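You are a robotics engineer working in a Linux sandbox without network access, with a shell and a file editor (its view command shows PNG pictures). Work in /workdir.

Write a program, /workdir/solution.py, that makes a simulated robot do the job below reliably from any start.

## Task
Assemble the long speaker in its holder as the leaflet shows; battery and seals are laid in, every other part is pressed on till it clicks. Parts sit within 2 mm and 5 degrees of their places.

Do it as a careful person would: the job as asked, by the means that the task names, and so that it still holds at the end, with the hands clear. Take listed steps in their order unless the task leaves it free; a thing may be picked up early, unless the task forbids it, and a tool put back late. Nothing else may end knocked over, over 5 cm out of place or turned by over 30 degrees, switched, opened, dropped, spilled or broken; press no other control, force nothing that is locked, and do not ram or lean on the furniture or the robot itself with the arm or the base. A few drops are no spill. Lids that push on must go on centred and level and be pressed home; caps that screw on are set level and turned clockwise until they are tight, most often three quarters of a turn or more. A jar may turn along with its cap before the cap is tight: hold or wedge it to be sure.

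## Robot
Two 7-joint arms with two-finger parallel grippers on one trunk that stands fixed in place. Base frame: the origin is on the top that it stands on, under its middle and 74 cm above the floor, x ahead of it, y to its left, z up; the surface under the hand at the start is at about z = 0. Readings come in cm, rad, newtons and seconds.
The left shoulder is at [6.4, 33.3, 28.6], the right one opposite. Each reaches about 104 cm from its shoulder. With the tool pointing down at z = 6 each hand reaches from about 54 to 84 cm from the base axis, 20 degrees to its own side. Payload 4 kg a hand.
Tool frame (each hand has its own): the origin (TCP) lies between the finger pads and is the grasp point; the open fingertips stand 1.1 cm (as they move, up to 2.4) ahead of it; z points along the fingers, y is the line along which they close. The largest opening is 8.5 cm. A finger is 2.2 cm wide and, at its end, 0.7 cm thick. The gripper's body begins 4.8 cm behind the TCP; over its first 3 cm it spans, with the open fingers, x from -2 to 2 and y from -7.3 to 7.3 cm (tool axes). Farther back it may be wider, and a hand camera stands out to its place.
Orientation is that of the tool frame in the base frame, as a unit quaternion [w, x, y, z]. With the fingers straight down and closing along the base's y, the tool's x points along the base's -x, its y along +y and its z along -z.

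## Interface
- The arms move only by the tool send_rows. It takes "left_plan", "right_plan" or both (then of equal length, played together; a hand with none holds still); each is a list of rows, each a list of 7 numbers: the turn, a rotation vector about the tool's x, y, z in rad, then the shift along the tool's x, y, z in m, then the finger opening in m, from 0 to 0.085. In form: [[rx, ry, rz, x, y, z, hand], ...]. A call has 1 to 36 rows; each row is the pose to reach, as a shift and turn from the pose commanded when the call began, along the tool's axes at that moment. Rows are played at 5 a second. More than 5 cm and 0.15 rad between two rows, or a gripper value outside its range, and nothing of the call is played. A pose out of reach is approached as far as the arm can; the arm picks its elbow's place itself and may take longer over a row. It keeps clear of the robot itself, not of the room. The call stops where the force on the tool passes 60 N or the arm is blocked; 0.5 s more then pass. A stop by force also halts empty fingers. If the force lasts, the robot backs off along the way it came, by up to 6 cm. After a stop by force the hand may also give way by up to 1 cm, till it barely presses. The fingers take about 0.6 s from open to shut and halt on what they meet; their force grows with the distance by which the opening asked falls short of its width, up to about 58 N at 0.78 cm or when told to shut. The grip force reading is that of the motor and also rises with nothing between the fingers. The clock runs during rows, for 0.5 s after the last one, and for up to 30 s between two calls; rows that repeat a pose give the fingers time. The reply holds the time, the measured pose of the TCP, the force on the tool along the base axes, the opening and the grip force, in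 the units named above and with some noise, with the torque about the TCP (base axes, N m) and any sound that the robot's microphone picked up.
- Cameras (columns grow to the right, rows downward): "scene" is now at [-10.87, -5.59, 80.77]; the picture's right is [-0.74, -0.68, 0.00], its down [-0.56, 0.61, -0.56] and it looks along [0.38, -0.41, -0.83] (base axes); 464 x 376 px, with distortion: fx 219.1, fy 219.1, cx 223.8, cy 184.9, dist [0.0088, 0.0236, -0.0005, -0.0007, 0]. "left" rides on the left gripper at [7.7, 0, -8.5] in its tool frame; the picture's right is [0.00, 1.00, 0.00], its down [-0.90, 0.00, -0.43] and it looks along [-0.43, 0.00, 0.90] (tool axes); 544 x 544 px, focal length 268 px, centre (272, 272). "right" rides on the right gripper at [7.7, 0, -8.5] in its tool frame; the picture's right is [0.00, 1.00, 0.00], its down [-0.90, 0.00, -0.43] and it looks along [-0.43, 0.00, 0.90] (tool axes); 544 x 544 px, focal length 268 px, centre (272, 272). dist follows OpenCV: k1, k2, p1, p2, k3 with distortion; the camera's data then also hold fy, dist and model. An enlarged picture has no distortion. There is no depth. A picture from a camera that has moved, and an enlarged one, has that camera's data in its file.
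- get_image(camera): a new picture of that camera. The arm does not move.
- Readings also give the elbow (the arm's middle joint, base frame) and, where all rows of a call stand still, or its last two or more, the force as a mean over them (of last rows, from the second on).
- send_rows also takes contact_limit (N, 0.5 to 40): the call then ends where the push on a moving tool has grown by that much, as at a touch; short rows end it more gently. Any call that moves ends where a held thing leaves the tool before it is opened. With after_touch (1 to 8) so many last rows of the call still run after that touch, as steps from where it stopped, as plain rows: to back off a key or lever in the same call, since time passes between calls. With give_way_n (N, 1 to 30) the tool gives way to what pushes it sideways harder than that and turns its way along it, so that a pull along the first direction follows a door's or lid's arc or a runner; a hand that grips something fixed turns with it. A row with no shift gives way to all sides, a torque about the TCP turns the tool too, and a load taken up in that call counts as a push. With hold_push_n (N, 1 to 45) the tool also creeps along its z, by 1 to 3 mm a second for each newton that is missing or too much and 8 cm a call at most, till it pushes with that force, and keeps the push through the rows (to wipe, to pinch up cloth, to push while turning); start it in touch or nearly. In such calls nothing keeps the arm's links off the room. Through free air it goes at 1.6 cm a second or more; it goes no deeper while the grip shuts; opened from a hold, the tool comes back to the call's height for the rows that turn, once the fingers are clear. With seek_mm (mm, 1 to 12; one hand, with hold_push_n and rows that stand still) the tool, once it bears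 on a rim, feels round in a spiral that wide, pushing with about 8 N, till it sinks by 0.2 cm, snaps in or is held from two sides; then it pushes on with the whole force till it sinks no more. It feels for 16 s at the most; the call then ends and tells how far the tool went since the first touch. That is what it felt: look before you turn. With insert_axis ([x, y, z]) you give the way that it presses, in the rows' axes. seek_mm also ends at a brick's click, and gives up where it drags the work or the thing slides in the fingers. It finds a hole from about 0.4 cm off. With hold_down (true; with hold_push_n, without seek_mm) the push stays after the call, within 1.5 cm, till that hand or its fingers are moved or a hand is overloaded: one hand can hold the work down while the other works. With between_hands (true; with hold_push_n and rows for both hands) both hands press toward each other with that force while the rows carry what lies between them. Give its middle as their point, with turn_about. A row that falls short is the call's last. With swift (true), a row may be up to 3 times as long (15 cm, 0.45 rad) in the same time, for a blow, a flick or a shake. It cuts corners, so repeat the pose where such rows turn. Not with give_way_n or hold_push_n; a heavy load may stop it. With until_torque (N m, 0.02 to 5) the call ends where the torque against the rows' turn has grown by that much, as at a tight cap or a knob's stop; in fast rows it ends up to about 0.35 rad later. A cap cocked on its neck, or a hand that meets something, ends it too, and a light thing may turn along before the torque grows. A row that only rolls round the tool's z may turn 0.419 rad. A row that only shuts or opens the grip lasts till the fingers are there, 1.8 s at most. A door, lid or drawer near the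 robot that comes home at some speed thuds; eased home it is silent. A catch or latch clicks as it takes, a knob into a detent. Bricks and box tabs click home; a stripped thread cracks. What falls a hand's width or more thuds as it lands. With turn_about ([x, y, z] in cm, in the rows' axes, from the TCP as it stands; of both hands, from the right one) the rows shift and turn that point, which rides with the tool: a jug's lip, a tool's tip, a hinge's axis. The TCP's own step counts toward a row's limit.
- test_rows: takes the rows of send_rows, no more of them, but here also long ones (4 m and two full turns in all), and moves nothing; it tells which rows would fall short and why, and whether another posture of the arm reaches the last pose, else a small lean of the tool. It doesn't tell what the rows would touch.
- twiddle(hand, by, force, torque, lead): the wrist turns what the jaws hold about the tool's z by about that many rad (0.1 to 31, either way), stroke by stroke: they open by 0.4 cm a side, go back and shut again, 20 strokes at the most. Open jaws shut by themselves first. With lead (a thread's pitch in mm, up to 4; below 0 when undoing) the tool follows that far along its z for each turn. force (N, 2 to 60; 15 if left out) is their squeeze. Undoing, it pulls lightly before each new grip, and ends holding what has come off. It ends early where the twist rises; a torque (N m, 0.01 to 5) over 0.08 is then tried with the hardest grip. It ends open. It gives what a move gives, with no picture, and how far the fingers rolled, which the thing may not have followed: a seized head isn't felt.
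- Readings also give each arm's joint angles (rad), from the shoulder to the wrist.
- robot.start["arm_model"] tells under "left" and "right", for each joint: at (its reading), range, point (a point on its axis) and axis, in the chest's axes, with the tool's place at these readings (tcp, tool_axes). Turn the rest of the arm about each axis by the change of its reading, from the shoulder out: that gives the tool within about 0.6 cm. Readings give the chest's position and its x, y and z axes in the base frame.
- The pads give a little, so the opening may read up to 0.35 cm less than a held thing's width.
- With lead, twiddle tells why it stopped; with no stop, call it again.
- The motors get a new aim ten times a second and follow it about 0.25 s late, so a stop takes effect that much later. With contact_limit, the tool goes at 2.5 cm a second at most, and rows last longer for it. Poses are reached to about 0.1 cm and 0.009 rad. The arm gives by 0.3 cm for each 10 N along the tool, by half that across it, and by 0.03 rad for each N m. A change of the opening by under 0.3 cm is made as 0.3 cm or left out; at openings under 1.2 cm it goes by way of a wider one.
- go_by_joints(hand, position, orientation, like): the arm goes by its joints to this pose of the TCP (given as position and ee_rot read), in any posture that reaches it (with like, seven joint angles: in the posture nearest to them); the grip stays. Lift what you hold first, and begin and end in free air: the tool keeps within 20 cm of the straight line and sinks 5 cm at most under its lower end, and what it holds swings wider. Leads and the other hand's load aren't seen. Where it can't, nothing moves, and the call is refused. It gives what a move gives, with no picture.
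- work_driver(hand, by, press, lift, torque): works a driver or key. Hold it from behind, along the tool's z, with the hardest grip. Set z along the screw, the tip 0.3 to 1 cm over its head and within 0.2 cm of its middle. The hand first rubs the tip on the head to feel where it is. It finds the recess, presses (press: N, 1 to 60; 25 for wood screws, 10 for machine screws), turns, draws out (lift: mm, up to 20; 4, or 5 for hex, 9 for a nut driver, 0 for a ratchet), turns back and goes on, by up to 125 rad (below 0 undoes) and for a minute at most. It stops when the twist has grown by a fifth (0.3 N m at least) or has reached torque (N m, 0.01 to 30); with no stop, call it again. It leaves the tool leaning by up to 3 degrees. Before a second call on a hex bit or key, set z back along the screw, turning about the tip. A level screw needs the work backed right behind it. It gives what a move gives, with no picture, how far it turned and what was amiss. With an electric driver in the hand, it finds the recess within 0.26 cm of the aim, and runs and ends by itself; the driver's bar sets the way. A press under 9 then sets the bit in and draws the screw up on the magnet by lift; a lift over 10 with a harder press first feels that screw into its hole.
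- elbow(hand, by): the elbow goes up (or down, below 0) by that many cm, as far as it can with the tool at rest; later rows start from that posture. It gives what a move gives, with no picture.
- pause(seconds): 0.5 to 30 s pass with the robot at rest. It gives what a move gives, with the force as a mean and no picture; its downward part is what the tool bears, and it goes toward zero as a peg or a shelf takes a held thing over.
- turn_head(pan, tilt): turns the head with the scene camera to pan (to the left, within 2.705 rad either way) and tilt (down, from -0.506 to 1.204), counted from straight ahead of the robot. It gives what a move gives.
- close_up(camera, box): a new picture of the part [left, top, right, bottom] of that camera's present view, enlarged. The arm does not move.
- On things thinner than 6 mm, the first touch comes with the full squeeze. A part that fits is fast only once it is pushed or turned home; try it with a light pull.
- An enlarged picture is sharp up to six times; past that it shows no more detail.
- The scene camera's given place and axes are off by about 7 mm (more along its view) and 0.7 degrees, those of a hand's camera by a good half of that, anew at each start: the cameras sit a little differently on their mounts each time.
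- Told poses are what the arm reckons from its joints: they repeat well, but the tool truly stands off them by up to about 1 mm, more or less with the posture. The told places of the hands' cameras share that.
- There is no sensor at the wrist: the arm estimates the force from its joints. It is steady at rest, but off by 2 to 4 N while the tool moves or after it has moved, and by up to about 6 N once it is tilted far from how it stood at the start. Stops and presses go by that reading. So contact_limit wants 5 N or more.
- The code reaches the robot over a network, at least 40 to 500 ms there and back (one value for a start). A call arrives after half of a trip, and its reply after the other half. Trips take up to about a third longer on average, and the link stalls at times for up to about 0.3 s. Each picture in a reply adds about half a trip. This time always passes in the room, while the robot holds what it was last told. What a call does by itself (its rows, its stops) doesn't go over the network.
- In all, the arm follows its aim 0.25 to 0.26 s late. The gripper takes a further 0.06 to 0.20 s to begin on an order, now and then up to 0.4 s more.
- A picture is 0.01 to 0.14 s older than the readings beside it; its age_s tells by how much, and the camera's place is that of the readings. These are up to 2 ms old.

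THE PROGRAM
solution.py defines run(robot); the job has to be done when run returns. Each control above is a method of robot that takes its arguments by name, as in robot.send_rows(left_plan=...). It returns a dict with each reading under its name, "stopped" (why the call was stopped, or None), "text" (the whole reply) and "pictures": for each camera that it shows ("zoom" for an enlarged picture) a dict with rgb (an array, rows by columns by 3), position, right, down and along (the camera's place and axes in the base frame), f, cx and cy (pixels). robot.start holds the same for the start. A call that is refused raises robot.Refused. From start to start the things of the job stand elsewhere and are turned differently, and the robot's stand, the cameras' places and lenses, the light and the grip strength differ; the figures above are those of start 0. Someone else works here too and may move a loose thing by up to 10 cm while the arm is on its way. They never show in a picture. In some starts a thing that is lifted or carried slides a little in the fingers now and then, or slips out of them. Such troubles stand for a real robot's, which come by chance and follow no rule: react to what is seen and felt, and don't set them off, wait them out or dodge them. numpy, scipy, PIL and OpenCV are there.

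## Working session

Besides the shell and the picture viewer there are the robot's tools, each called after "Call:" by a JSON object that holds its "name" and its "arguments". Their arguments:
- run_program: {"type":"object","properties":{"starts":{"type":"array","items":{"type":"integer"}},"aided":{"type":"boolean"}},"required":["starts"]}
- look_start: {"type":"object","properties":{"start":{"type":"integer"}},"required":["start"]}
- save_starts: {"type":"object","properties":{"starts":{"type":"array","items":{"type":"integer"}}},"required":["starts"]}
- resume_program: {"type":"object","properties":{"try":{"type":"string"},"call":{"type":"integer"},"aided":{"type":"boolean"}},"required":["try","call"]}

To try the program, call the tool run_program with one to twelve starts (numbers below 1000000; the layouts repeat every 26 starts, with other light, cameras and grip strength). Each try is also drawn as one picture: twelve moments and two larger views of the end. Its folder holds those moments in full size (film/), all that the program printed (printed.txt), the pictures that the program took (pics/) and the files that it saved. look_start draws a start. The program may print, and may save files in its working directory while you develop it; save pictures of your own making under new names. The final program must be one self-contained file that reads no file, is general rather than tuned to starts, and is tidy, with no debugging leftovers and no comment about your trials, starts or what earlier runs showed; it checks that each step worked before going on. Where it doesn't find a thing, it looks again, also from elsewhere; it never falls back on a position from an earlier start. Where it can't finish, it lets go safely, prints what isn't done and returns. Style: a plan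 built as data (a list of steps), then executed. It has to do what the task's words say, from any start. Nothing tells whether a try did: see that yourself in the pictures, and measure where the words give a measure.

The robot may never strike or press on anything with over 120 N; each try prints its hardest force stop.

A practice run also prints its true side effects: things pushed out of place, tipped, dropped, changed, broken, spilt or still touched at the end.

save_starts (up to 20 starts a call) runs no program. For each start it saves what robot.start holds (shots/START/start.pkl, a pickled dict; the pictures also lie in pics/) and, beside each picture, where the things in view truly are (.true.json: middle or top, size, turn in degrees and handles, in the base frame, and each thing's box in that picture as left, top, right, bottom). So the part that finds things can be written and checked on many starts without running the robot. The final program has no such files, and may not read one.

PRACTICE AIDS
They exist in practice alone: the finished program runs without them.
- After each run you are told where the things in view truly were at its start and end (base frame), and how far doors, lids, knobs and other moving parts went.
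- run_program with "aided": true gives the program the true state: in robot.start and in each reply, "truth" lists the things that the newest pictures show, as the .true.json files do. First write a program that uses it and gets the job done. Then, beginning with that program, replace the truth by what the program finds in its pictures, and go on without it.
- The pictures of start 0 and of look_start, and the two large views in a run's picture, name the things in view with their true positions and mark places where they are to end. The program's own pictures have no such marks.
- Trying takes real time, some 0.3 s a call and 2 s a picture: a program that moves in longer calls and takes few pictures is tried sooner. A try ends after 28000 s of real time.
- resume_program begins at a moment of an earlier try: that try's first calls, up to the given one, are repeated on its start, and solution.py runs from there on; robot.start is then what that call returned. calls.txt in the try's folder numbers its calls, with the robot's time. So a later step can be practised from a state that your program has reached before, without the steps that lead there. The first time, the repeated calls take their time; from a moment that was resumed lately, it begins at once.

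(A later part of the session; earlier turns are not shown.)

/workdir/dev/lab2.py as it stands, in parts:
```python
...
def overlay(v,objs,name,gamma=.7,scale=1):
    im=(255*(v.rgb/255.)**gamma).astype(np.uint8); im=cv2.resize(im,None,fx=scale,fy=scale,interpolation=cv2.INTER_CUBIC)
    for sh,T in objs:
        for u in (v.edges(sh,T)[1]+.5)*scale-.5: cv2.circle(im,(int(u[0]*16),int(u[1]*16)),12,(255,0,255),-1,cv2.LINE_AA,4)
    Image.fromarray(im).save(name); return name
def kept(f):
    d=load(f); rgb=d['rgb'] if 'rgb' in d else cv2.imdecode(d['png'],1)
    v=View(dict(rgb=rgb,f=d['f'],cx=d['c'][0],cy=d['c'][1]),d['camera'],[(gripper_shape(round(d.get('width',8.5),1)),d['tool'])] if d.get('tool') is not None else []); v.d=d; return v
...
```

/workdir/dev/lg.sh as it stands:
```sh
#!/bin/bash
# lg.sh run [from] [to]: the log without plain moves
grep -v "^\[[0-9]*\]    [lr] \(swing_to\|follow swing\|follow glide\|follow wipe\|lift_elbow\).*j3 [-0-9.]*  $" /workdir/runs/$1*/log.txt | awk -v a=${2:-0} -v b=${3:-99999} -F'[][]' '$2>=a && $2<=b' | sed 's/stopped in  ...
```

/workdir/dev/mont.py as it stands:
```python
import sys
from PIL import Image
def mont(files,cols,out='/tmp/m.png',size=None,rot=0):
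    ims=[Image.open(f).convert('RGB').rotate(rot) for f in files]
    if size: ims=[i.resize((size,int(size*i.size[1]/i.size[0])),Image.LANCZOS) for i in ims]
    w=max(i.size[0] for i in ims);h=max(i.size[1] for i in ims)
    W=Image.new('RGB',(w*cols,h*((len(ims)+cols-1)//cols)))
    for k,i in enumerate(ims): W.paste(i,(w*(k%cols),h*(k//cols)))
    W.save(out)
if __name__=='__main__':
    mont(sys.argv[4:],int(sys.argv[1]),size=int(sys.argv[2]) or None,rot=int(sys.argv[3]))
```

Call:
{"name": "run_program", "arguments": {"starts": [1016,1017,1018,1019,1020,1021,1037,1038], "aided": true}}

```text
start 1016: the program ran to its end; ended at 997 s after 379 calls; force stops 0; side effects: none; picture: runs/058_start1016/film.png
truly, at the start (base frame, cm): battery pack middle [18.2, -24.5, 0.8], turned -62.0 degrees; orange seal middle [46.3, -39.2, 0.2], turned 84.0 degrees; orange seal middle [43.2, -79.5, 0.2], turned -25.0 degrees; white battery clip middle [32.0, -17.8, 0.7], turned -69.0 degrees; circuit board middle [38.7, -29.5, 2.2], turned 48.0 degrees; red wireless module middle [18.5, -43.5, 0.5], turned 166.0 degrees; black baffle middle [17.9, -14.4, 0.9], turned -5.0 degrees; bar driver middle [17.3, -34.7, 1.3], turned 3.0 degrees; bar driver middle [47.1, -70.8, 1.3], turned 178.0 degrees; silver bass disc middle [12.8, -71.4, 0.8], turned -75.0 degrees; ribbed volume knob middle [14.0, -45.8, 0.8], turned -168.0 degrees; orange power button middle [43.8, -50.2, 0.6], turned 116.0 degrees; long grille middle [34.3, -62.3, 0.8], turned -94.0 degrees; header card middle [36.5, -8.8, 7.4], turned -180.0 degrees; short divider middle [43.6, 0.8, 2.1], turned -180.0 degrees; small red speaker middle [44.5, 10.0, 3.4], turned -86.0 degrees
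truly, at the end (base frame, cm): battery pack middle [29.0, -35.0, 2.0], turned 90.0 degrees; orange seal middle [46.3, -39.2, 0.2], turned 84.0 degrees; white battery clip middle [29.0, -36.4, 2.6], turned -90.0 degrees; circuit board middle [29.0, -44.8, 4.0], turned -90.0 degrees; red wireless module middle [30.5, -43.9, 2.5], turned 100.0 degrees; black baffle middle [17.9, -14.4, 0.9], turned -5.0 degrees; bar driver middle [17.3, -34.7, 1.3], turned 3.0 degrees; silver bass disc middle [12.8, -71.4, 0.8], turned -75.0 degrees; orange power button middle [43.8, -50.2, 0.6], turned 116.0 degrees; long grille middle [34.3, -62.3, 0.8], turned -94.0 degrees; long grey shell middle [29.0, -40.0, 2.8], turned -90.0 degrees; leaflet middle [61.4, -39.6, 13.3], turned -89.0 degrees; header card middle [36.5, -8.8, 7.4], turned -180.0 degrees; long divider middle [36.5, -5.6, 2.1], turned -180.0 degrees; price card middle [30.0, -2.4, 2.4], turned -180.0 degrees; short divider middle [29.4, 0.8, 2.1], turned -180.0 degrees
SET 4 {'battery': (3.3, -0.1), 'battery clip': (2.2, 0.0), 'board': (-3.4, 0.0), 'module': (0.0, -0.8), 'baffle': (1.6, 0.2)}
battery: it is not between the fingers
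battery clip: it is not between the fingers
board: it is not between the fingers
module: it is not between the fingers
module: it had to be drawn aside
module: it had to be drawn aside
lost
real 1334 calls 379

start 1017: the program ran to its end; ended at 1258 s after 494 calls; force stops 0; side effects: none; picture: runs/058_start1017/film.png
truly, at the start (base frame, cm): battery pack middle [20.8, -22.1, 0.8], turned -117.0 degrees; orange seal middle [51.8, -70.1, 0.2], turned 52.0 degrees; orange seal middle [16.3, -77.5, 0.2], turned 178.0 degrees; white battery clip middle [14.4, -32.5, 0.7], turned 101.0 degrees; circuit board middle [38.2, -17.7, 2.2], turned -147.0 degrees; red wireless module middle [29.8, -22.8, 0.5], turned 22.0 degrees; black baffle middle [39.3, -38.2, 0.9], turned -94.0 degrees; bar driver middle [26.4, -74.4, 1.3], turned -21.0 degrees; bar driver middle [13.8, -42.1, 1.3], turned 47.0 degrees; silver bass disc middle [10.7, -64.7, 0.8], turned 7.0 degrees; ribbed volume knob middle [43.9, -53.2, 0.8], turned -127.0 degrees; orange power button middle [28.0, -63.0, 0.6], turned -2.0 degrees; long grille middle [34.9, -65.2, 0.8], turned -82.0 degrees; header card middle [36.5, -8.8, 7.4], turned -180.0 degrees; long divider middle [36.5, -5.6, 2.1], turned -180.0 degrees; price card middle [30.0, -2.4, 2.4], turned -180.0 degrees
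truly, at the end (base frame, cm): battery pack middle [20.8, -22.1, 0.8], turned -117.0 degrees; orange seal middle [29.0, -42.7, 5.5], turned 65.0 degrees; orange seal middle [29.0, -33.4, 5.5], turned 0.0 degrees; white battery clip middle [14.4, -32.5, 0.7], turned 101.0 degrees; circuit board middle [29.0, -44.8, 4.0], turned -90.0 degrees; red wireless module middle [29.8, -22.8, 0.5], turned 22.0 degrees; black baffle middle [29.0, -40.0, 5.1], turned -90.0 degrees; bar driver middle [29.0, -33.4, 5.2], turned -42.0 degrees; bar driver middle [29.0, -42.8, 5.2], turned 109.0 degrees; silver bass disc middle [29.0, -38.1, 5.6], turned 119.0 degrees; orange power button middle [27.5, -47.6, 6.0], turned 33.0 degrees; long grille middle [34.9, -65.2, 0.8], turned -82.0 degrees; long grey shell middle [29.0, -40.0, 2.8], turned -90.0 degrees; leaflet middle [60.9, -41.5, 13.3], turned -90.0 degrees; header card middle [36.5, -8.8, 7.4], turned -180.0 degrees; long divider middle [36.5, -5.6, 2.1], turned -180.0 degrees
SET 3 {'first seal': (0.0, 0.0), 'first driver': (-1.5, -1.8), 'second driver': (0.2, 0.9), 'bass disc': (3.4, 0.9), 'button': (-1.4, -0.2)}
first seal: it is not between the fingers
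first driver: it is not between the fingers
second driver: it is not between the fingers
bass disc: it is not between the fingers
button: it is not between the fingers
all drops recovered
real 1489 calls 494

start 1018: the program ran to its end; ended at 1034 s after 437 calls; force stops 0; side effects: none; picture: runs/058_start1018/film.png
truly, at the start (base frame, cm): battery pack middle [16.6, -38.7, 0.8], turned 91.0 degrees; orange seal middle [22.8, -59.1, 0.2], turned -60.0 degrees; orange seal middle [21.5, -68.2, 0.2], turned 8.0 degrees; white battery clip middle [32.3, -22.2, 0.7], turned -75.0 degrees; circuit board middle [39.8, -19.4, 2.2], turned -48.0 degrees; red wireless module middle [19.1, -29.1, 0.5], turned -20.0 degrees; black baffle middle [39.9, -36.9, 0.9], turned -94.0 degrees; bar driver middle [31.3, -70.8, 1.3], turned 104.0 degrees; bar driver middle [26.6, -78.4, 1.3], turned -160.0 degrees; silver bass disc middle [18.5, -51.9, 0.8], turned -118.0 degrees; ribbed volume knob middle [16.2, -84.1, 0.8], turned 158.0 degrees; orange power button middle [38.0, -52.1, 0.6], turned 155.0 degrees; long grille middle [41.5, -63.8, 0.8], turned 69.0 degrees; header card middle [36.5, -8.8, 7.4], turned -180.0 degrees; short divider middle [43.6, 0.8, 2.1], turned -180.0 degrees; long divider middle [36.5, -5.6, 2.1], turned -180.0 degrees
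truly, at the end (base frame, cm): battery pack middle [29.0, -35.0, 2.0], turned -90.0 degrees; orange seal middle [22.9, -59.1, 0.2], turned -60.0 degrees; orange seal middle [21.5, -68.2, 0.2], turned 8.0 degrees; white battery clip middle [29.0, -36.4, 2.6], turned 88.0 degrees; circuit board middle [29.0, -44.8, 4.0], turned -90.0 degrees; red wireless module middle [28.9, -42.1, 2.5], turned -90.0 degrees; black baffle middle [29.0, -40.0, 5.1], turned -90.0 degrees; bar driver middle [31.3, -70.8, 1.3], turned 104.0 degrees; silver bass disc middle [18.5, -51.9, 0.8], turned -118.0 degrees; orange power button middle [38.0, -52.1, 0.6], turned 155.0 degrees; long grille middle [41.5, -63.8, 0.8], turned 69.0 degrees; long grey shell middle [29.0, -40.0, 2.8], turned -90.0 degrees; header card middle [36.5, -8.8, 7.4], turned -180.0 degrees; leaflet middle [60.1, -52.1, 13.3], turned -91.0 degrees; long divider middle [36.5, -5.6, 2.1], turned -180.0 degrees; price card middle [30.0, -2.4, 2.4], turned -180.0 degrees
SET 2 {'battery': (1.8, -2.2), 'battery clip': (4.0, 0.4), 'board': (-0.0, -0.0), 'module': (-2.4, 1.7), 'baffle': (-3.9, -1.1)}
battery: it is not between the fingers
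battery clip: it is not between the fingers
board: it is not between the fingers
module: it is not between the fingers
baffle: it is not between the fingers
all drops recovered
real 1251 calls 437

start 1019: the program ran to its end; ended at 773 s after 227 calls; force stops 0; side effects: none; picture: runs/058_start1019/film.png
truly, at the start (base frame, cm): battery pack middle [10.0, 8.0, 0.8], turned 83.0 degrees; orange seal middle [5.9, -7.9, 0.2], turned -67.0 degrees; orange seal middle [17.2, -29.8, 0.2], turned 93.0 degrees; white battery clip middle [9.9, -0.1, 0.7], turned 63.0 degrees; circuit board middle [27.5, 3.0, 2.2], turned -108.0 degrees; red wireless module middle [29.8, -6.0, 0.5], turned 178.0 degrees; black baffle middle [36.1, 0.2, 0.9], turned 94.0 degrees; bar driver middle [32.0, -16.7, 1.3], turned 76.0 degrees; bar driver middle [-2.4, -44.0, 1.3], turned 145.0 degrees; silver bass disc middle [8.8, -20.7, 0.8], turned -97.0 degrees; ribbed volume knob middle [2.8, -23.0, 0.8], turned -72.0 degrees; orange power button middle [40.1, -43.2, 0.6], turned -149.0 degrees; long grille middle [26.5, -38.1, 0.8], turned 71.0 degrees; leaflet middle [52.2, -13.5, 13.3], turned -89.0 degrees
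truly, at the end (base frame, cm): 
SET 6 {'battery': (-2.4, -2.2), 'battery clip': (-0.7, -0.5), 'board': (0.5, -1.0), 'module': (-1.7, 0.2), 'baffle': (0.0, -0.0)}
battery: it is not between the fingers
battery clip: it is not to be found
battery clip: no hand can get at it where it lies
lost
real 1282 calls 227

start 1020: the program ran to its end; ended at 3256 s after 1593 calls; force stops 0; side effects: none; picture: runs/058_start1020/film.png
truly, at the start (base frame, cm): battery pack middle [14.6, 8.0, 0.8], turned -115.0 degrees; orange seal middle [36.6, -35.5, 0.2], turned -74.0 degrees; orange seal middle [15.5, -29.7, 0.2], turned 106.0 degrees; white battery clip middle [22.9, 5.2, 0.7], turned 62.0 degrees; circuit board middle [32.7, 5.7, 2.2], turned -76.0 degrees; red wireless module middle [25.6, 11.1, 0.5], turned -89.0 degrees; black baffle middle [32.5, -13.3, 0.9], turned -58.0 degrees; bar driver middle [23.0, -27.7, 1.3], turned -6.0 degrees; bar driver middle [27.2, -42.4, 1.3], turned -120.0 degrees; silver bass disc middle [38.9, -27.1, 0.8], turned 121.0 degrees; ribbed volume knob middle [24.3, -35.2, 0.8], turned 3.0 degrees; long grille middle [2.0, -15.3, 0.8], turned 124.0 degrees; leaflet middle [52.9, -10.0, 13.3], turned -90.0 degrees; header card middle [26.5, 21.2, 7.4], turned -180.0 degrees
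truly, at the end (base frame, cm): battery pack middle [11.1, 9.9, 0.8], turned -165.0 degrees; white battery clip middle [26.9, 6.2, 0.7], turned -90.0 degrees; circuit board middle [19.0, -14.8, 4.0], turned -90.0 degrees; red wireless module middle [25.6, 11.1, 0.5], turned -89.0 degrees; black baffle middle [19.0, -10.0, 5.1], turned -90.0 degrees; bar driver middle [19.0, -3.4, 5.2], turned -161.0 degrees; bar driver middle [19.1, -12.8, 5.2], turned -39.0 degrees; silver bass disc middle [19.0, -8.1, 5.6], turned 151.0 degrees; ribbed volume knob middle [20.1, -17.6, 6.2], turned 133.0 degrees; orange power button middle [17.5, -17.6, 6.0], turned 159.0 degrees; long grille middle [31.1, -10.0, 0.8], turned -89.0 degrees; blue display tray middle [20.2, 47.0, 2.1], turned -90.0 degrees; small yellow speaker middle [34.5, 61.0, 3.4], turned -95.0 degrees; small blue speaker middle [34.5, 50.5, 3.4], turned -87.0 degrees
SET 7 {'first driver': (-2.4, -1.0), 'second driver': (-3.8, 0.6), 'button': (1.3, 1.3), 'knob': (-3.9, 0.4), 'grille': (3.4, 1.9)}
first driver: it is not between the fingers
second driver: it is not between the fingers
button: it is not between the fingers
knob: it is not between the fingers
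grille: it is not between the fingers
grille: it does not go in
grille: it does not go in
grille: it does not go in
grille: it does not go in
grille: it does not go in
grille: it does not go in
grille: it does not go in
grille: it does not go in
grille: it does not go in
grille: it does not go in
grille: it does not go in
grille: it does not go in
grille: it does not go in
grille: it does not go in
grille: it does not go in
Stopped: the grille could not be put in
Not done: bass disc, button, knob, grille.
real 3734 calls 1593

start 1021: the program ran to its end; ended at 1139 s after 441 calls; force stops 0; side effects: none; picture: runs/058_start1021/film.png
truly, at the start (base frame, cm): battery pack middle [18.9, -29.6, 0.8], turned 26.0 degrees; orange seal middle [15.6, -66.0, 0.2], turned 139.0 degrees; orange seal middle [37.9, -85.0, 0.2], turned 49.0 degrees; white battery clip middle [46.7, -43.7, 0.7], turned 9.0 degrees; circuit board middle [29.6, -26.8, 2.2], turned -176.0 degrees; red wireless module middle [13.1, -44.6, 0.5], turned -77.0 degrees; black baffle middle [40.9, -44.0, 0.9], turned -89.0 degrees; bar driver middle [28.2, -82.9, 1.3], turned -89.0 degrees; bar driver middle [17.1, -54.2, 1.3], turned 80.0 degrees; silver bass disc middle [8.4, -68.3, 0.8], turned 153.0 degrees; ribbed volume knob middle [37.7, -60.7, 0.8], turned -15.0 degrees; orange power button middle [30.2, -75.3, 0.6], turned 71.0 degrees; long grille middle [39.7, -72.1, 0.8], turned 91.0 degrees; leaflet middle [62.9, 7.0, 13.3], turned -90.0 degrees; small red speaker middle [44.5, 0.0, 3.4], turned -86.0 degrees; small blue speaker middle [44.5, 10.5, 3.4], turned -87.0 degrees
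truly, at the end (base frame, cm): battery pack middle [29.0, -44.9, 2.0], turned -90.0 degrees; orange seal middle [15.6, -66.0, 0.2], turned 139.0 degrees; white battery clip middle [29.0, -46.4, 2.6], turned 90.0 degrees; circuit board middle [29.0, -54.8, 4.0], turned -90.0 degrees; red wireless module middle [29.0, -52.1, 2.5], turned -90.0 degrees; black baffle middle [29.0, -50.0, 5.1], turned -90.0 degrees; bar driver middle [28.2, -82.9, 1.3], turned -89.0 degrees; bar driver middle [17.1, -54.2, 1.3], turned 80.0 degrees; silver bass disc middle [8.4, -68.3, 0.8], turned 153.0 degrees; ribbed volume knob middle [37.7, -60.7, 0.8], turned -15.0 degrees; long grille middle [39.7, -72.1, 0.8], turned 91.0 degrees; long grey shell middle [29.0, -50.0, 2.8], turned -90.0 degrees; header card middle [36.5, -18.8, 7.4], turned -180.0 degrees; leaflet middle [62.6, -53.4, 13.3], turned -90.0 degrees; long divider middle [36.5, -15.6, 2.1], turned -180.0 degrees; price card middle [30.0, -12.4, 2.4], turned -180.0 degrees
SET 1 {'battery': (0.0, 0.0), 'battery clip': (-3.4, -0.0), 'board': (-0.8, -1.0), 'module': (0.3, -2.5), 'baffle': (0.0, -0.0)}
battery: it is no longer where it was
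battery: it is not between the fingers
battery clip: it is not between the fingers
board: it is not between the fingers
module: it is not between the fingers
module: it had to be drawn aside
module: it had to be drawn aside
baffle: it is not between the fingers
baffle: it is not between the fingers
all drops recovered
real 1467 calls 441

start 1037: the program ran to its end; ended at 2028 s after 744 calls; force stops 0; side effects: none; picture: runs/058_start1037/film.png
truly, at the start (base frame, cm): battery pack middle [17.4, -26.4, 0.8], turned 97.0 degrees; orange seal middle [31.6, -57.0, 0.2], turned -167.0 degrees; orange seal middle [12.1, -49.9, 0.2], turned -135.0 degrees; white battery clip middle [16.1, -58.2, 0.7], turned 179.0 degrees; circuit board middle [27.1, -24.8, 2.2], turned -5.0 degrees; black baffle middle [36.0, -37.1, 0.9], turned -91.0 degrees; bar driver middle [16.0, -68.5, 1.3], turned 122.0 degrees; bar driver middle [29.0, -68.3, 1.3], turned -39.0 degrees; silver bass disc middle [4.7, -56.1, 0.8], turned 47.0 degrees; ribbed volume knob middle [9.3, -64.2, 0.8], turned 60.0 degrees; orange power button middle [42.9, -43.4, 0.6], turned 161.0 degrees; long grille middle [39.7, -56.6, 0.8], turned -84.0 degrees; header card middle [31.5, -8.8, 7.4], turned -180.0 degrees; short divider middle [38.6, 0.8, 2.1], turned -180.0 degrees; leaflet middle [57.9, 17.0, 13.3], turned -90.0 degrees; small red speaker middle [39.5, 10.0, 3.4], turned -86.0 degrees
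truly, at the end (base frame, cm): battery pack middle [24.0, -34.9, 2.0], turned 90.0 degrees; orange seal middle [12.1, -49.9, 0.2], turned -135.0 degrees; white battery clip middle [24.0, -36.4, 2.6], turned -90.0 degrees; circuit board middle [24.0, -44.8, 4.0], turned -90.0 degrees; red wireless module middle [24.0, -42.1, 2.5], turned 90.0 degrees; black baffle middle [24.0, -40.0, 5.1], turned -90.0 degrees; bar driver middle [16.0, -68.5, 1.3], turned 122.0 degrees; silver bass disc middle [4.7, -56.1, 0.8], turned 47.0 degrees; ribbed volume knob middle [9.3, -64.2, 0.8], turned 60.0 degrees; orange power button middle [42.9, -43.4, 0.6], turned 161.0 degrees; long grille middle [39.7, -56.6, 0.8], turned -84.0 degrees; long grey shell middle [24.0, -40.0, 2.8], turned -90.0 degrees; leaflet middle [55.7, -32.5, 13.3], turned -89.0 degrees; header card middle [31.5, -8.8, 7.4], turned -180.0 degrees; long divider middle [31.5, -5.6, 2.1], turned -180.0 degrees; price card middle [25.0, -2.4, 2.4], turned -180.0 degrees
SET 0 {'battery': (0.0, -0.0), 'battery clip': (-1.8, 2.3), 'board': (-0.7, 1.6), 'module': (-3.6, 1.2), 'baffle': (-2.0, -0.0)}
battery: it is not between the fingers
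battery: it had to be drawn aside
battery clip: it is not between the fingers
board: it is not between the fingers
module: it is not between the fingers
module: it is not between the fingers
module: it had to be drawn aside
baffle: it is not between the fingers
all drops recovered
real 2250 calls 744

start 1038: the program ran to its end; ended at 1155 s after 415 calls; force stops 0; side effects: none; picture: runs/058_start1038/film.png
truly, at the start (base frame, cm): battery pack middle [1.5, -50.0, 0.8], turned 97.0 degrees; orange seal middle [12.1, -79.6, 0.2], turned -66.0 degrees; orange seal middle [37.8, -84.9, 0.2], turned 18.0 degrees; white battery clip middle [7.4, -21.5, 0.7], turned -173.0 degrees; circuit board middle [36.1, -27.0, 2.2], turned -17.0 degrees; red wireless module middle [14.2, -34.5, 0.5], turned -107.0 degrees; black baffle middle [29.4, -42.2, 0.9], turned -89.0 degrees; bar driver middle [40.6, -77.1, 1.3], turned 175.0 degrees; bar driver middle [11.5, -64.6, 1.3], turned 132.0 degrees; silver bass disc middle [39.5, -60.8, 0.8], turned 95.0 degrees; ribbed volume knob middle [46.2, -80.1, 0.8], turned -113.0 degrees; orange power button middle [12.9, -73.7, 0.6], turned -95.0 degrees; long grille middle [31.7, -70.7, 0.8], turned -80.0 degrees; leaflet middle [52.9, 7.0, 13.3], turned -90.0 degrees; small red speaker middle [34.5, 0.0, 3.4], turned -86.0 degrees; short divider middle [33.6, -9.2, 2.1], turned -180.0 degrees
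truly, at the end (base frame, cm): battery pack middle [19.0, -45.0, 2.0], turned 90.0 degrees; white battery clip middle [19.0, -46.4, 2.6], turned -90.0 degrees; circuit board middle [19.0, -54.8, 4.0], turned -90.0 degrees; red wireless module middle [20.0, -49.7, 1.9], turned -89.0 degrees; black baffle middle [29.4, -42.2, 0.9], turned -89.0 degrees; bar driver middle [11.5, -64.6, 1.3], turned 132.0 degrees; silver bass disc middle [39.5, -60.8, 0.8], turned 95.0 degrees; long grille middle [31.7, -70.7, 0.8], turned -80.0 degrees; long grey shell middle [19.0, -50.0, 2.8], turned -90.0 degrees; header card middle [26.5, -18.8, 7.4], turned -180.0 degrees; leaflet middle [52.9, -50.0, 13.3], turned -90.0 degrees; long divider middle [26.5, -15.6, 2.1], turned -180.0 degrees; price card middle [20.0, -12.4, 2.4], turned -180.0 degrees; short divider middle [19.4, -9.2, 2.1], turned -180.0 degrees; short divider middle [33.6, -9.2, 2.1], turned -180.0 degrees
SET 5 {'battery': (0.0, -0.0), 'battery clip': (-1.9, -1.0), 'board': (0.6, -0.8), 'module': (1.3, -0.1), 'baffle': (0.0, -0.0)}
battery: it is not between the fingers
battery clip: it is not between the fingers
battery clip: it had to be drawn aside
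board: it is not between the fingers
module: it is not between the fingers
module: it had to be drawn aside
module: it had to be drawn aside
module: it is not between the fingers
lost
real 1547 calls 415
```

```bash
cd /workdir; python dev/ev.py runs/058_start1016 runs/058_start1019 runs/058_start1020 runs/058_start1038 | cut -c1-700; cat runs/058_start1019/printed.txt | tail -5; grep -n "PERFORM" runs/058_start1019/log.txt runs/058_start1020/log.txt
```

```text
== 058_start1016
battery:   59 DROP !lost D028 d030(m.74 e0.1 t8/7) d032(m.64 e0.9 t26/7) lay 
battery clip:   136 DROP !lost D044 d046(m.66 e0.1 t180/180) d048(m.66 e0.1 t180/180) lay R i053(m.69 e0.3 t170/90) i055(m.55 e0.1 t90/90) i057(m.55 e0.1 t90/90) lay R i061(m.67 e0.4 t0/0) i063(m.75 e0.2 t0/0) 
board:   251 DROP !lost D071 d073(m.46 e1.7 t151/13) d075(m.66 e0.2 t17/13) lay 
module:   326 DROP !lost D087 d089(m.79 e0.1 t0/0) d091(m.79 e0.1 t0/0) DRAG !it had to be drawn asi D093 d095(m.79 e0.0 t0/0) d097(m.79 e0.0 t0/0) DRAG !it had to be drawn asi D099 d101(m.78 e0.1 t0/0) d103(m.78 e0.1 t0/0) DRAG !it had to be drawn asi
== 058_start1019
battery:   49 DROP !lost D028 R i035(m.80 e9.0 t60/0) i039(m.70 e9.0 t0/0) i041(m.81 e9.0 t4/0) i043(m.72 e9.0 t0/0) lay 
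battery clip:  !it is not to be found D052 d054(m.00 e9.0 t85/0) d056(m.00 e9.0 t135/0) R R i076(m.61 e9.0 t0/0) DRAG !no hand can get at it  D078 d080(m.12 e9.0 t55/0) d082(m.16 e9.0 t74/0) R R R R i126(m.51 e9.0 t3/0) !it is no longer where 
== 058_start1020
first driver:   205 DROP !lost D053 R i059(m.69 e0.2 t180/180) lay lay i063(m.52 e0.2 t180/180) lay R i067(m.60 e0.3 t59/59) i069(m.71 e0.2 t59/59) lay 
second driver:   343 DROP !lost D078 d080(m.57 e0.6 t0/15) d082(m.60 e0.4 t14/15) lay R i087(m.78 e0.3 t0/0) i089(m.74 e0.1 t0/0) 
button:  lay  485 DROP !lost D103 d105(m.74 e0.2 t0/0) d107(m.73 e0.2 t0/0) 
knob:   545 DROP !lost D116 d118(m.46 e0.3 t90/90) d120(m.69 e0.3 t90/90) lay R i125(m.62 e0.2 t0/0) i127(m.56 e0.1 t0/0) 
grille:  lay  657 DROP !lost D136 R i140(m.56 e1.3 t31/180) i142(m.56 e0.1 t0/180) i144(m.58 e0.1 t0/180) !it does not go in lay R !it does not go in lay R !it does not go in lay R !it does not go in lay R !it does not go in lay R !it does not go in lay R !it does not go in lay R !it does not go in lay R !it does not go in lay R !it does not go in lay R !it does not go in lay R !it does not go in lay R !it does not go in lay R !it does not go in lay R !it does not go in lay
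== 058_start1038
battery:   63 DROP !lost inseat 
battery clip:  lay  140 DROP !lost D048 d050(m.65 e0.3 t35/37) d052(m.65 e0.3 t35/37) DRAG !it had to be drawn asi D054 d056(m.65 e0.3 t32/33) d058(m.64 e0.3 t32/33) lay R i063(m.44 e0.4 t90/90) i073(m.67 e0.2 t90/90) lay R i077(m.67 e0.4 t12/0) i079(m.81 e0.1 t0/0) i081(m.75 e0.2 t0/0) 
board:   286 DROP !lost D089 d091(m.62 e3.7 t168/0) d093(m.72 e0.2 t0/0) 
module:  lay  353 DROP !lost D103 d105(m.74 e0.2 t141/142) d107(m.74 e0.2 t141/142) DRAG !it had to be drawn asi D109 d111(m.76 e0.3 t141/142) d113(m.76 e0.3 t141/142) DRAG !it had to be drawn asi D115 d117(m.69 e0.2 t126/126) d119(m.69 e0.2 t126/126) !lost D122 d124(m.52 e0.5 t133/164) d126(m.64 e0.3 t180/164) DRAG !it had to be drawn asi
battery: it is not between the fingers
battery clip: it is not to be found
battery clip: no hand can get at it where it lies
lost
real 1282 calls 227
runs/058_start1019/log.txt:62:[31] PERFORM battery real 128
runs/058_start1019/log.txt:197:[135] PERFORM battery clip real 430
runs/058_start1020/log.txt:61:[30] PERFORM board real 117
runs/058_start1020/log.txt:104:[66] PERFORM baffle real 180
runs/058_start1020/log.txt:143:[98] PERFORM first seal real 245
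runs/058_start1020/log.txt:192:[139] PERFORM second seal real 356
runs/058_start1020/log.txt:249:[189] PERFORM first driver real 463
runs/058_start1020/log.txt:418:[322] PERFORM second driver real 902
runs/058_start1020/log.txt:542:[418] PERFORM bass disc real 1222
runs/058_start1020/log.txt:585:[454] PERFORM button real 1304
runs/058_start1020/log.txt:683:[529] PERFORM knob real 1481
runs/058_start1020/log.txt:799:[617] PERFORM grille real 1686
```

```bash
cd /workdir && W=190 dev/lg.sh 058_start1019 0 230 | grep -v "align_shell\|follow go\|^\S* [lr] \|RECOG.*match 0.00\|IDENT.*match 0.[012]" | grep -i "clip\|ROUND\|TROUBLE\|DRAG\|PERFORM\|DROP" | cut -c1-170 | head -70
```

```text
[0] SET 6 {'battery': [((np.float64(-2.4), np.float64(-2.2)), 0.05, 0)], 'battery clip': [((np.float64(-0.7), np.float64(-0.5)), 0.05, 0)], 'board': [((np.float64(0.5), n
[13] ROUND 003_round right [ 38. -25. 44.]
[30] seen clip 0.54@10.0,-0.3,-0.0 0.50@43.5,14.6,-0.0 0.41@10.1,2.0,0.0 0.35@11.2,-1.0,0.0
[31] seen clip 0.54@10.2,-0.5,0.0 0.23@10.2,1.9,0.0
[31] RECOG 023_recognise_clip match 0.73 at [ 9.91 -0.3 0.01] 63
[31] PERFORM battery real 128
[49] DROP (np.float64(-2.4), np.float64(-2.2)) 0.05 [16.7 -2.7 5.8]
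[51] TROUBLE it is not between the fingers
[63] ROUND 029_round right [16. -8. 38.]
[63] LOCATE 031_take_stock_clip match 0.25 [-0.032 -1.102 0.001 0. -0. 0.005] at [10.87 -0.83 0. ] 63
[63] seen clip 0.41@44.5,9.0,-0.0 0.36@11.4,15.1,-0.0 0.24@43.2,17.2,-0.0 0.22@9.3,-8.9,0.0
[64] RECOG 032_recognise_clip match 0.22 at [44.56 8.96 -0. ] 0
[65] RECOG 033_recognise_clip match 0.29 at [10.66 17.26 0. ] 0
[135] PERFORM battery clip real 430
[137] INSTALL battery clip
[137] TROUBLE it is not to be found
[148] ROUND 057_round left [19. -1. 38.]
[148] seen clip 0.44@45.0,9.3,0.0 0.40@34.4,17.5,-0.0 0.31@38.8,17.5,0.0 0.30@33.0,17.5,-0.0
[152] RECOG 065_recognise_clip match 0.05 at [ 9.54 -17.12 0. ] 0
[153] RECOG 067_recognise_clip match 0.15 at [20.74 0.33 0. ] -1
[159] ROUND 069_round left [19. -2. 38.]
[159] seen clip 0.43@8.7,-0.8,-0.0 0.43@6.2,-1.7,-0.0 0.35@8.7,-2.3,-0.0 0.19@17.8,-47.0,-0.0
[160] RECOG 071_recognise_clip match 0.20 at [22.37 -1.7 -0. ] 89
[161] RECOG 073_recognise_clip match 0.03 at [18.15 0.93 -0. ] 90
[162] RECOG 075_recognise_clip match 0.27 at [ 5.85 -1.77 0. ] 85
[162] IDENT 076_identify_clip match 0.61 at [ 7.21 -0.25 4.22] up [-0. -0. 1.] tilt 0 7s
[162] INSTALL battery clip
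[162] DRAG 
[162] TROUBLE no hand can get at it where it lies
[168] RECOG 079_recognise_clip match 0.01 at [14.91 -7.54 0. ] 0
[168] RECOG 081_recognise_clip match -0.00 at [ 14.92 -10.33 0. ] 0
[174] ROUND 083_round left [19. -1. 38.]
[174] seen clip 0.41@8.8,-0.7,0.0 0.36@8.8,0.8,-0.0 0.28@10.9,19.4,0.0 0.17@8.8,-17.6,-0.0
[175] RECOG 085_recognise_clip match 0.24 at [22.39 -1.67 -0. ] 90
[176] RECOG 087_recognise_clip match 0.25 at [22.39 -1.71 0. ] 90
[176] IDENT 088_identify_clip match 0.31 at [23.23 -3.4 3.24] up [ 0. -0. 1.] tilt 0 12s
[178] RECOG 091_recognise_clip match 0.07 at [16.6 -0.15 -0. ] 95
[185] ROUND 095_round left [19. -2. 38.]
[185] seen clip 0.48@45.0,9.3,0.0 0.36@34.4,17.4,0.0 0.30@38.9,17.4,-0.0 0.29@6.9,-8.0,-0.0
[186] RECOG 097_recognise_clip match 0.14 at [20.75 0.3 0. ] 0
[187] seen clip 0.25@45.0,9.1,-0.0 0.13@46.6,8.7,0.0 0.07@45.1,12.4,0.0 0.06@45.0,11.5,-0.0
[187] RECOG 099_recognise_clip match 0.25 at [45. 9.16 -0. ] 0
[190] RECOG 105_recognise_clip match 0.10 at [41.66 17.44 -0. ] 3
[200] ROUND 107_round right [ 28. -48. 38.]
[200] seen clip 0.41@43.5,17.2,0.0 0.40@9.0,-24.5,-0.0 0.35@11.2,17.2,0.0 0.34@15.3,16.5,0.0
[202] seen clip 0.31@43.5,17.2,0.0 0.26@45.6,22.2,0.0 0.16@44.9,17.8,-0.0 0.16@45.6,19.9,-0.0
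[202] RECOG 111_recognise_clip match 0.32 at [43.51 17.23 0. ] 0
[203] RECOG 113_recognise_clip match 0.17 at [ 47.34 -33.82 0. ] 180
[204] RECOG 115_recognise_clip match 0.01 at [22.97 -4.43 -0.01] 1
[205] seen clip 0.26@8.8,-23.1,0.0 0.19@8.9,-24.5,0.0 0.16@9.7,-25.4,-0.0
[205] RECOG 117_recognise_clip match 0.32 at [ 8.99 -22.86 0. ] 89
[212] ROUND 119_round right [ -0. -59. 38.]
[212] seen clip 0.48@6.6,-3.7,-0.0 0.38@59.5,-33.4,-0.0 0.35@59.6,-39.5,0.0 0.25@43.7,-46.5,-0.0
[213] RECOG 121_recognise_clip match 0.16 at [-0.06 -7.5 -0.01] 92
[214] RECOG 123_recognise_clip match 0.18 at [ 59.61 -39.34 0. ] 0
[215] seen clip 0.33@6.8,-1.0,-0.0 0.21@7.5,-3.3,-0.0
[215] RECOG 125_recognise_clip match 0.28 at [ 6.67 -0.79 0. ] 127
[215] IDENT 126_identify_clip match 0.51 at [ 4.58 -5.62 4.21] up [ 0.06 -0.01 1. ] tilt 3 12s
[216] seen clip 0.27@41.6,-47.2,0.0 0.17@43.7,-43.7,-0.0 0.14@43.7,-46.4,0.0 0.04@41.1,-48.7,-0.0
[216] RECOG 127_recognise_clip match 0.27 at [ 41.62 -47.2 0. ] 90
[217] seen clip 0.28@-2.8,-45.7,0.0 0.26@-2.7,-46.9,0.0 0.24@-1.8,-46.9,0.0 0.19@-0.8,-46.0,0.0
[217] RECOG 129_recognise_clip match 0.21 at [ -2.75 -45.44 0. ] 99
[217] INSTALL battery clip
[217] INSPECT clip [ 4.6 -5.6 4.2] tilt 3 left lean -15 w 1.4 low 3.75 gcost 0.7 cost 11.9 close [-0.77 -0.64 0. ] -> spot [ 7. -14.3 0. ] tilt 3
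[227] RECOG 131_recognise_clip match 0.06 at [ 5.2 -6.02 0. ] 111
[227] TROUBLE it is no longer where it was
```

```bash
cd /workdir && python dev/mont.py 2 700 0 runs/058_start1019/023_recognise_clip.jpg runs/058_start1019/031_take_stock_clip.jpg runs/058_start1019/057_round.jpg runs/058_start1019/076_identify_clip.jpg
```

```text
(no output)
```

View /tmp/m.png

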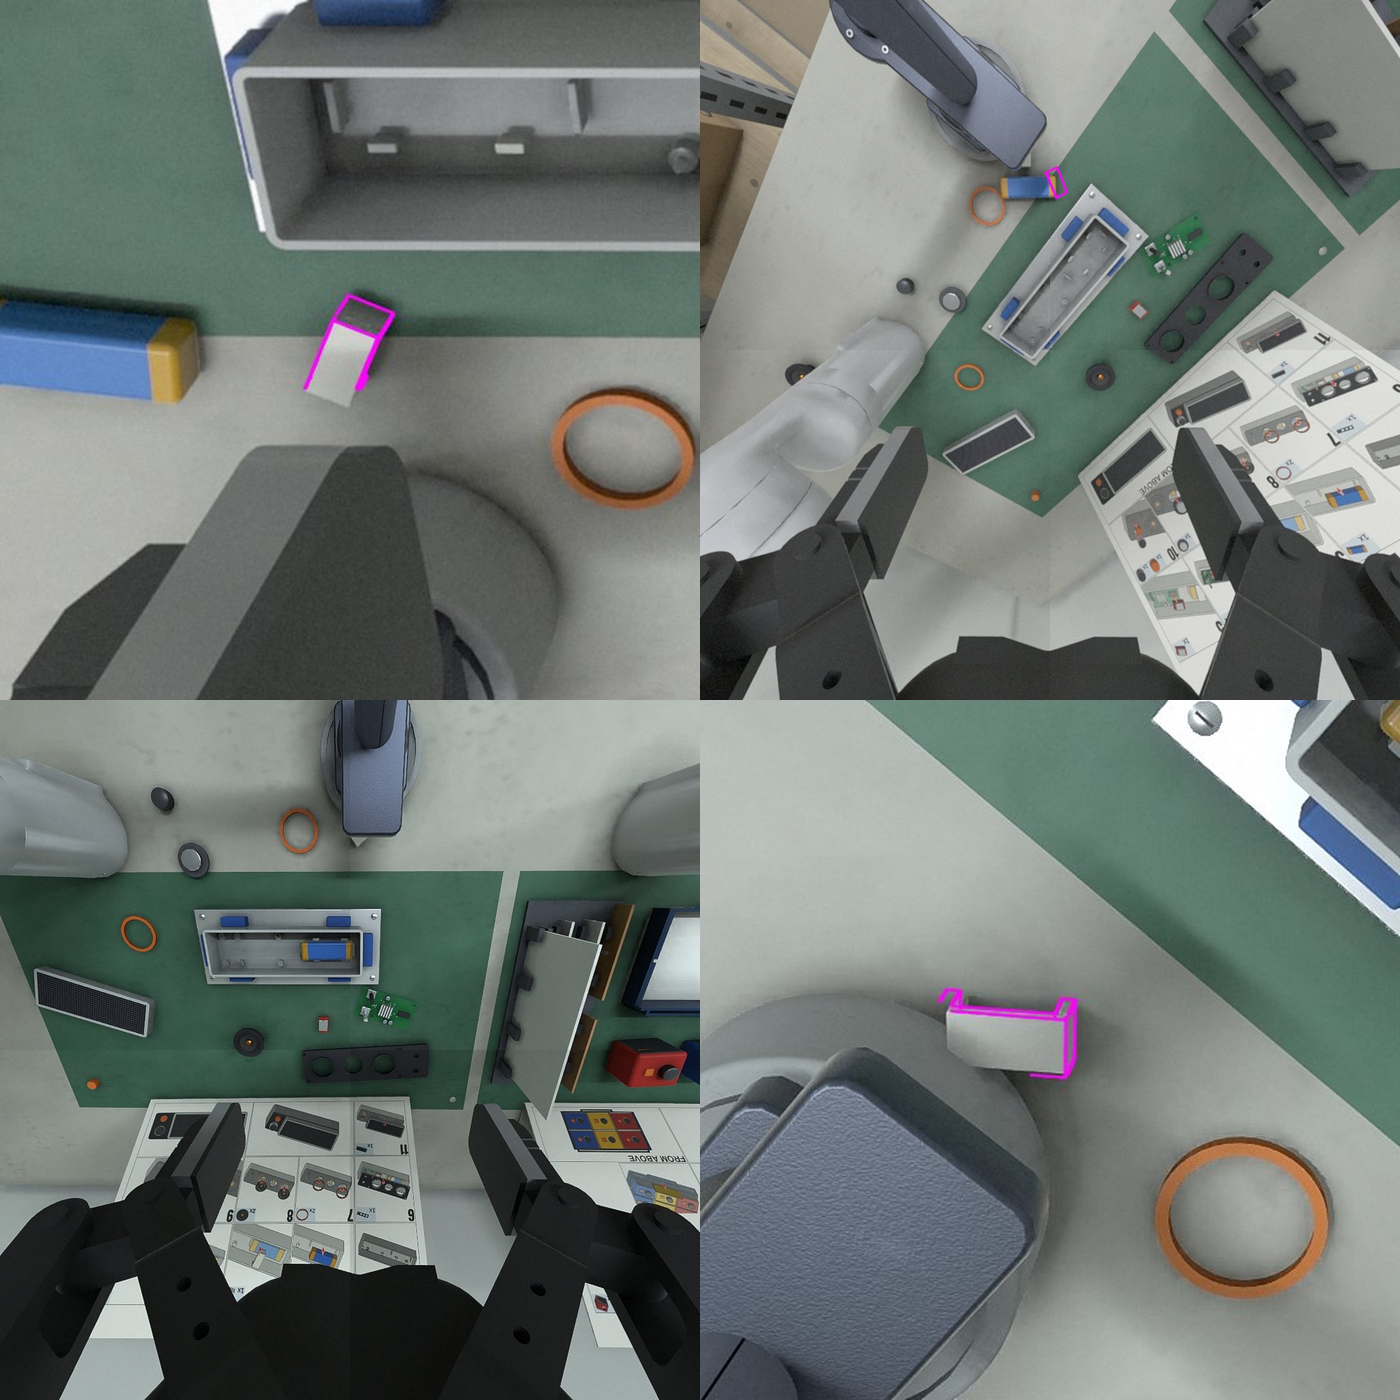

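```bash
cd /workdir && ls runs/058_start1020 | grep "^1[3-5].*jpg" | tr '\n' ' '; python - <<'EOF'
import sys; sys.path.insert(0,'/workdir/dev')
from lab2 import *
fs=[]
for k,f in enumerate(['runs/058_start1020/142_identify_grille.pkl','runs/058_start1020/144_identify_grille.pkl']+sorted(glob.glob('runs/058_start1020/*inspect_grille.pkl'))[:1]+sorted(glob.glob('runs/058_start1020/*recognise_grille.pkl'))[:1]):
    v=kept(f); fs.append(overlay(v,[],f'/tmp/g{k}.png')); print(f)
open('/tmp/l','w').write(' '.join(fs))
EOF
python dev/mont.py 2 700 0 $(cat /tmp/l)
```

```text
130_sight_shell_shell.jpg 131_align_shell.jpg 132_inspect_grille.jpg 133_inspect_grille.jpg 134_sight_held_grille.jpg 135_align_shell.jpg 136_changes.jpg 137_round.jpg 138_align_shell.jpg 139_recognise_grille.jpg 140_identify_grille.jpg 141_recognise_grille.jpg 142_identify_grille.jpg 143_recognise_grille.jpg 144_identify_grille.jpg 145_sight_held_grille.jpg 146_sight_held_grille.jpg 147_sight_shell_shell.jpg 148_round.jpg 149_align_shell.jpg 150_inspect_grille.jpg 151_sight_held_grille.jpg 152_sight_held_grille.jpg 153_sight_shell_shell.jpg 154_round.jpg 155_align_shell.jpg 156_inspect_grille.jpg 157_sight_held_grille.jpg 158_sight_held_grille.jpg 159_sight_shell_shell.jpg runs/058_start1020/142_identify_grille.pkl
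runs/058_start1020/144_identify_grille.pkl
runs/058_start1020/132_inspect_grille.pkl
runs/058_start1020/007_recognise_grille.pkl
```

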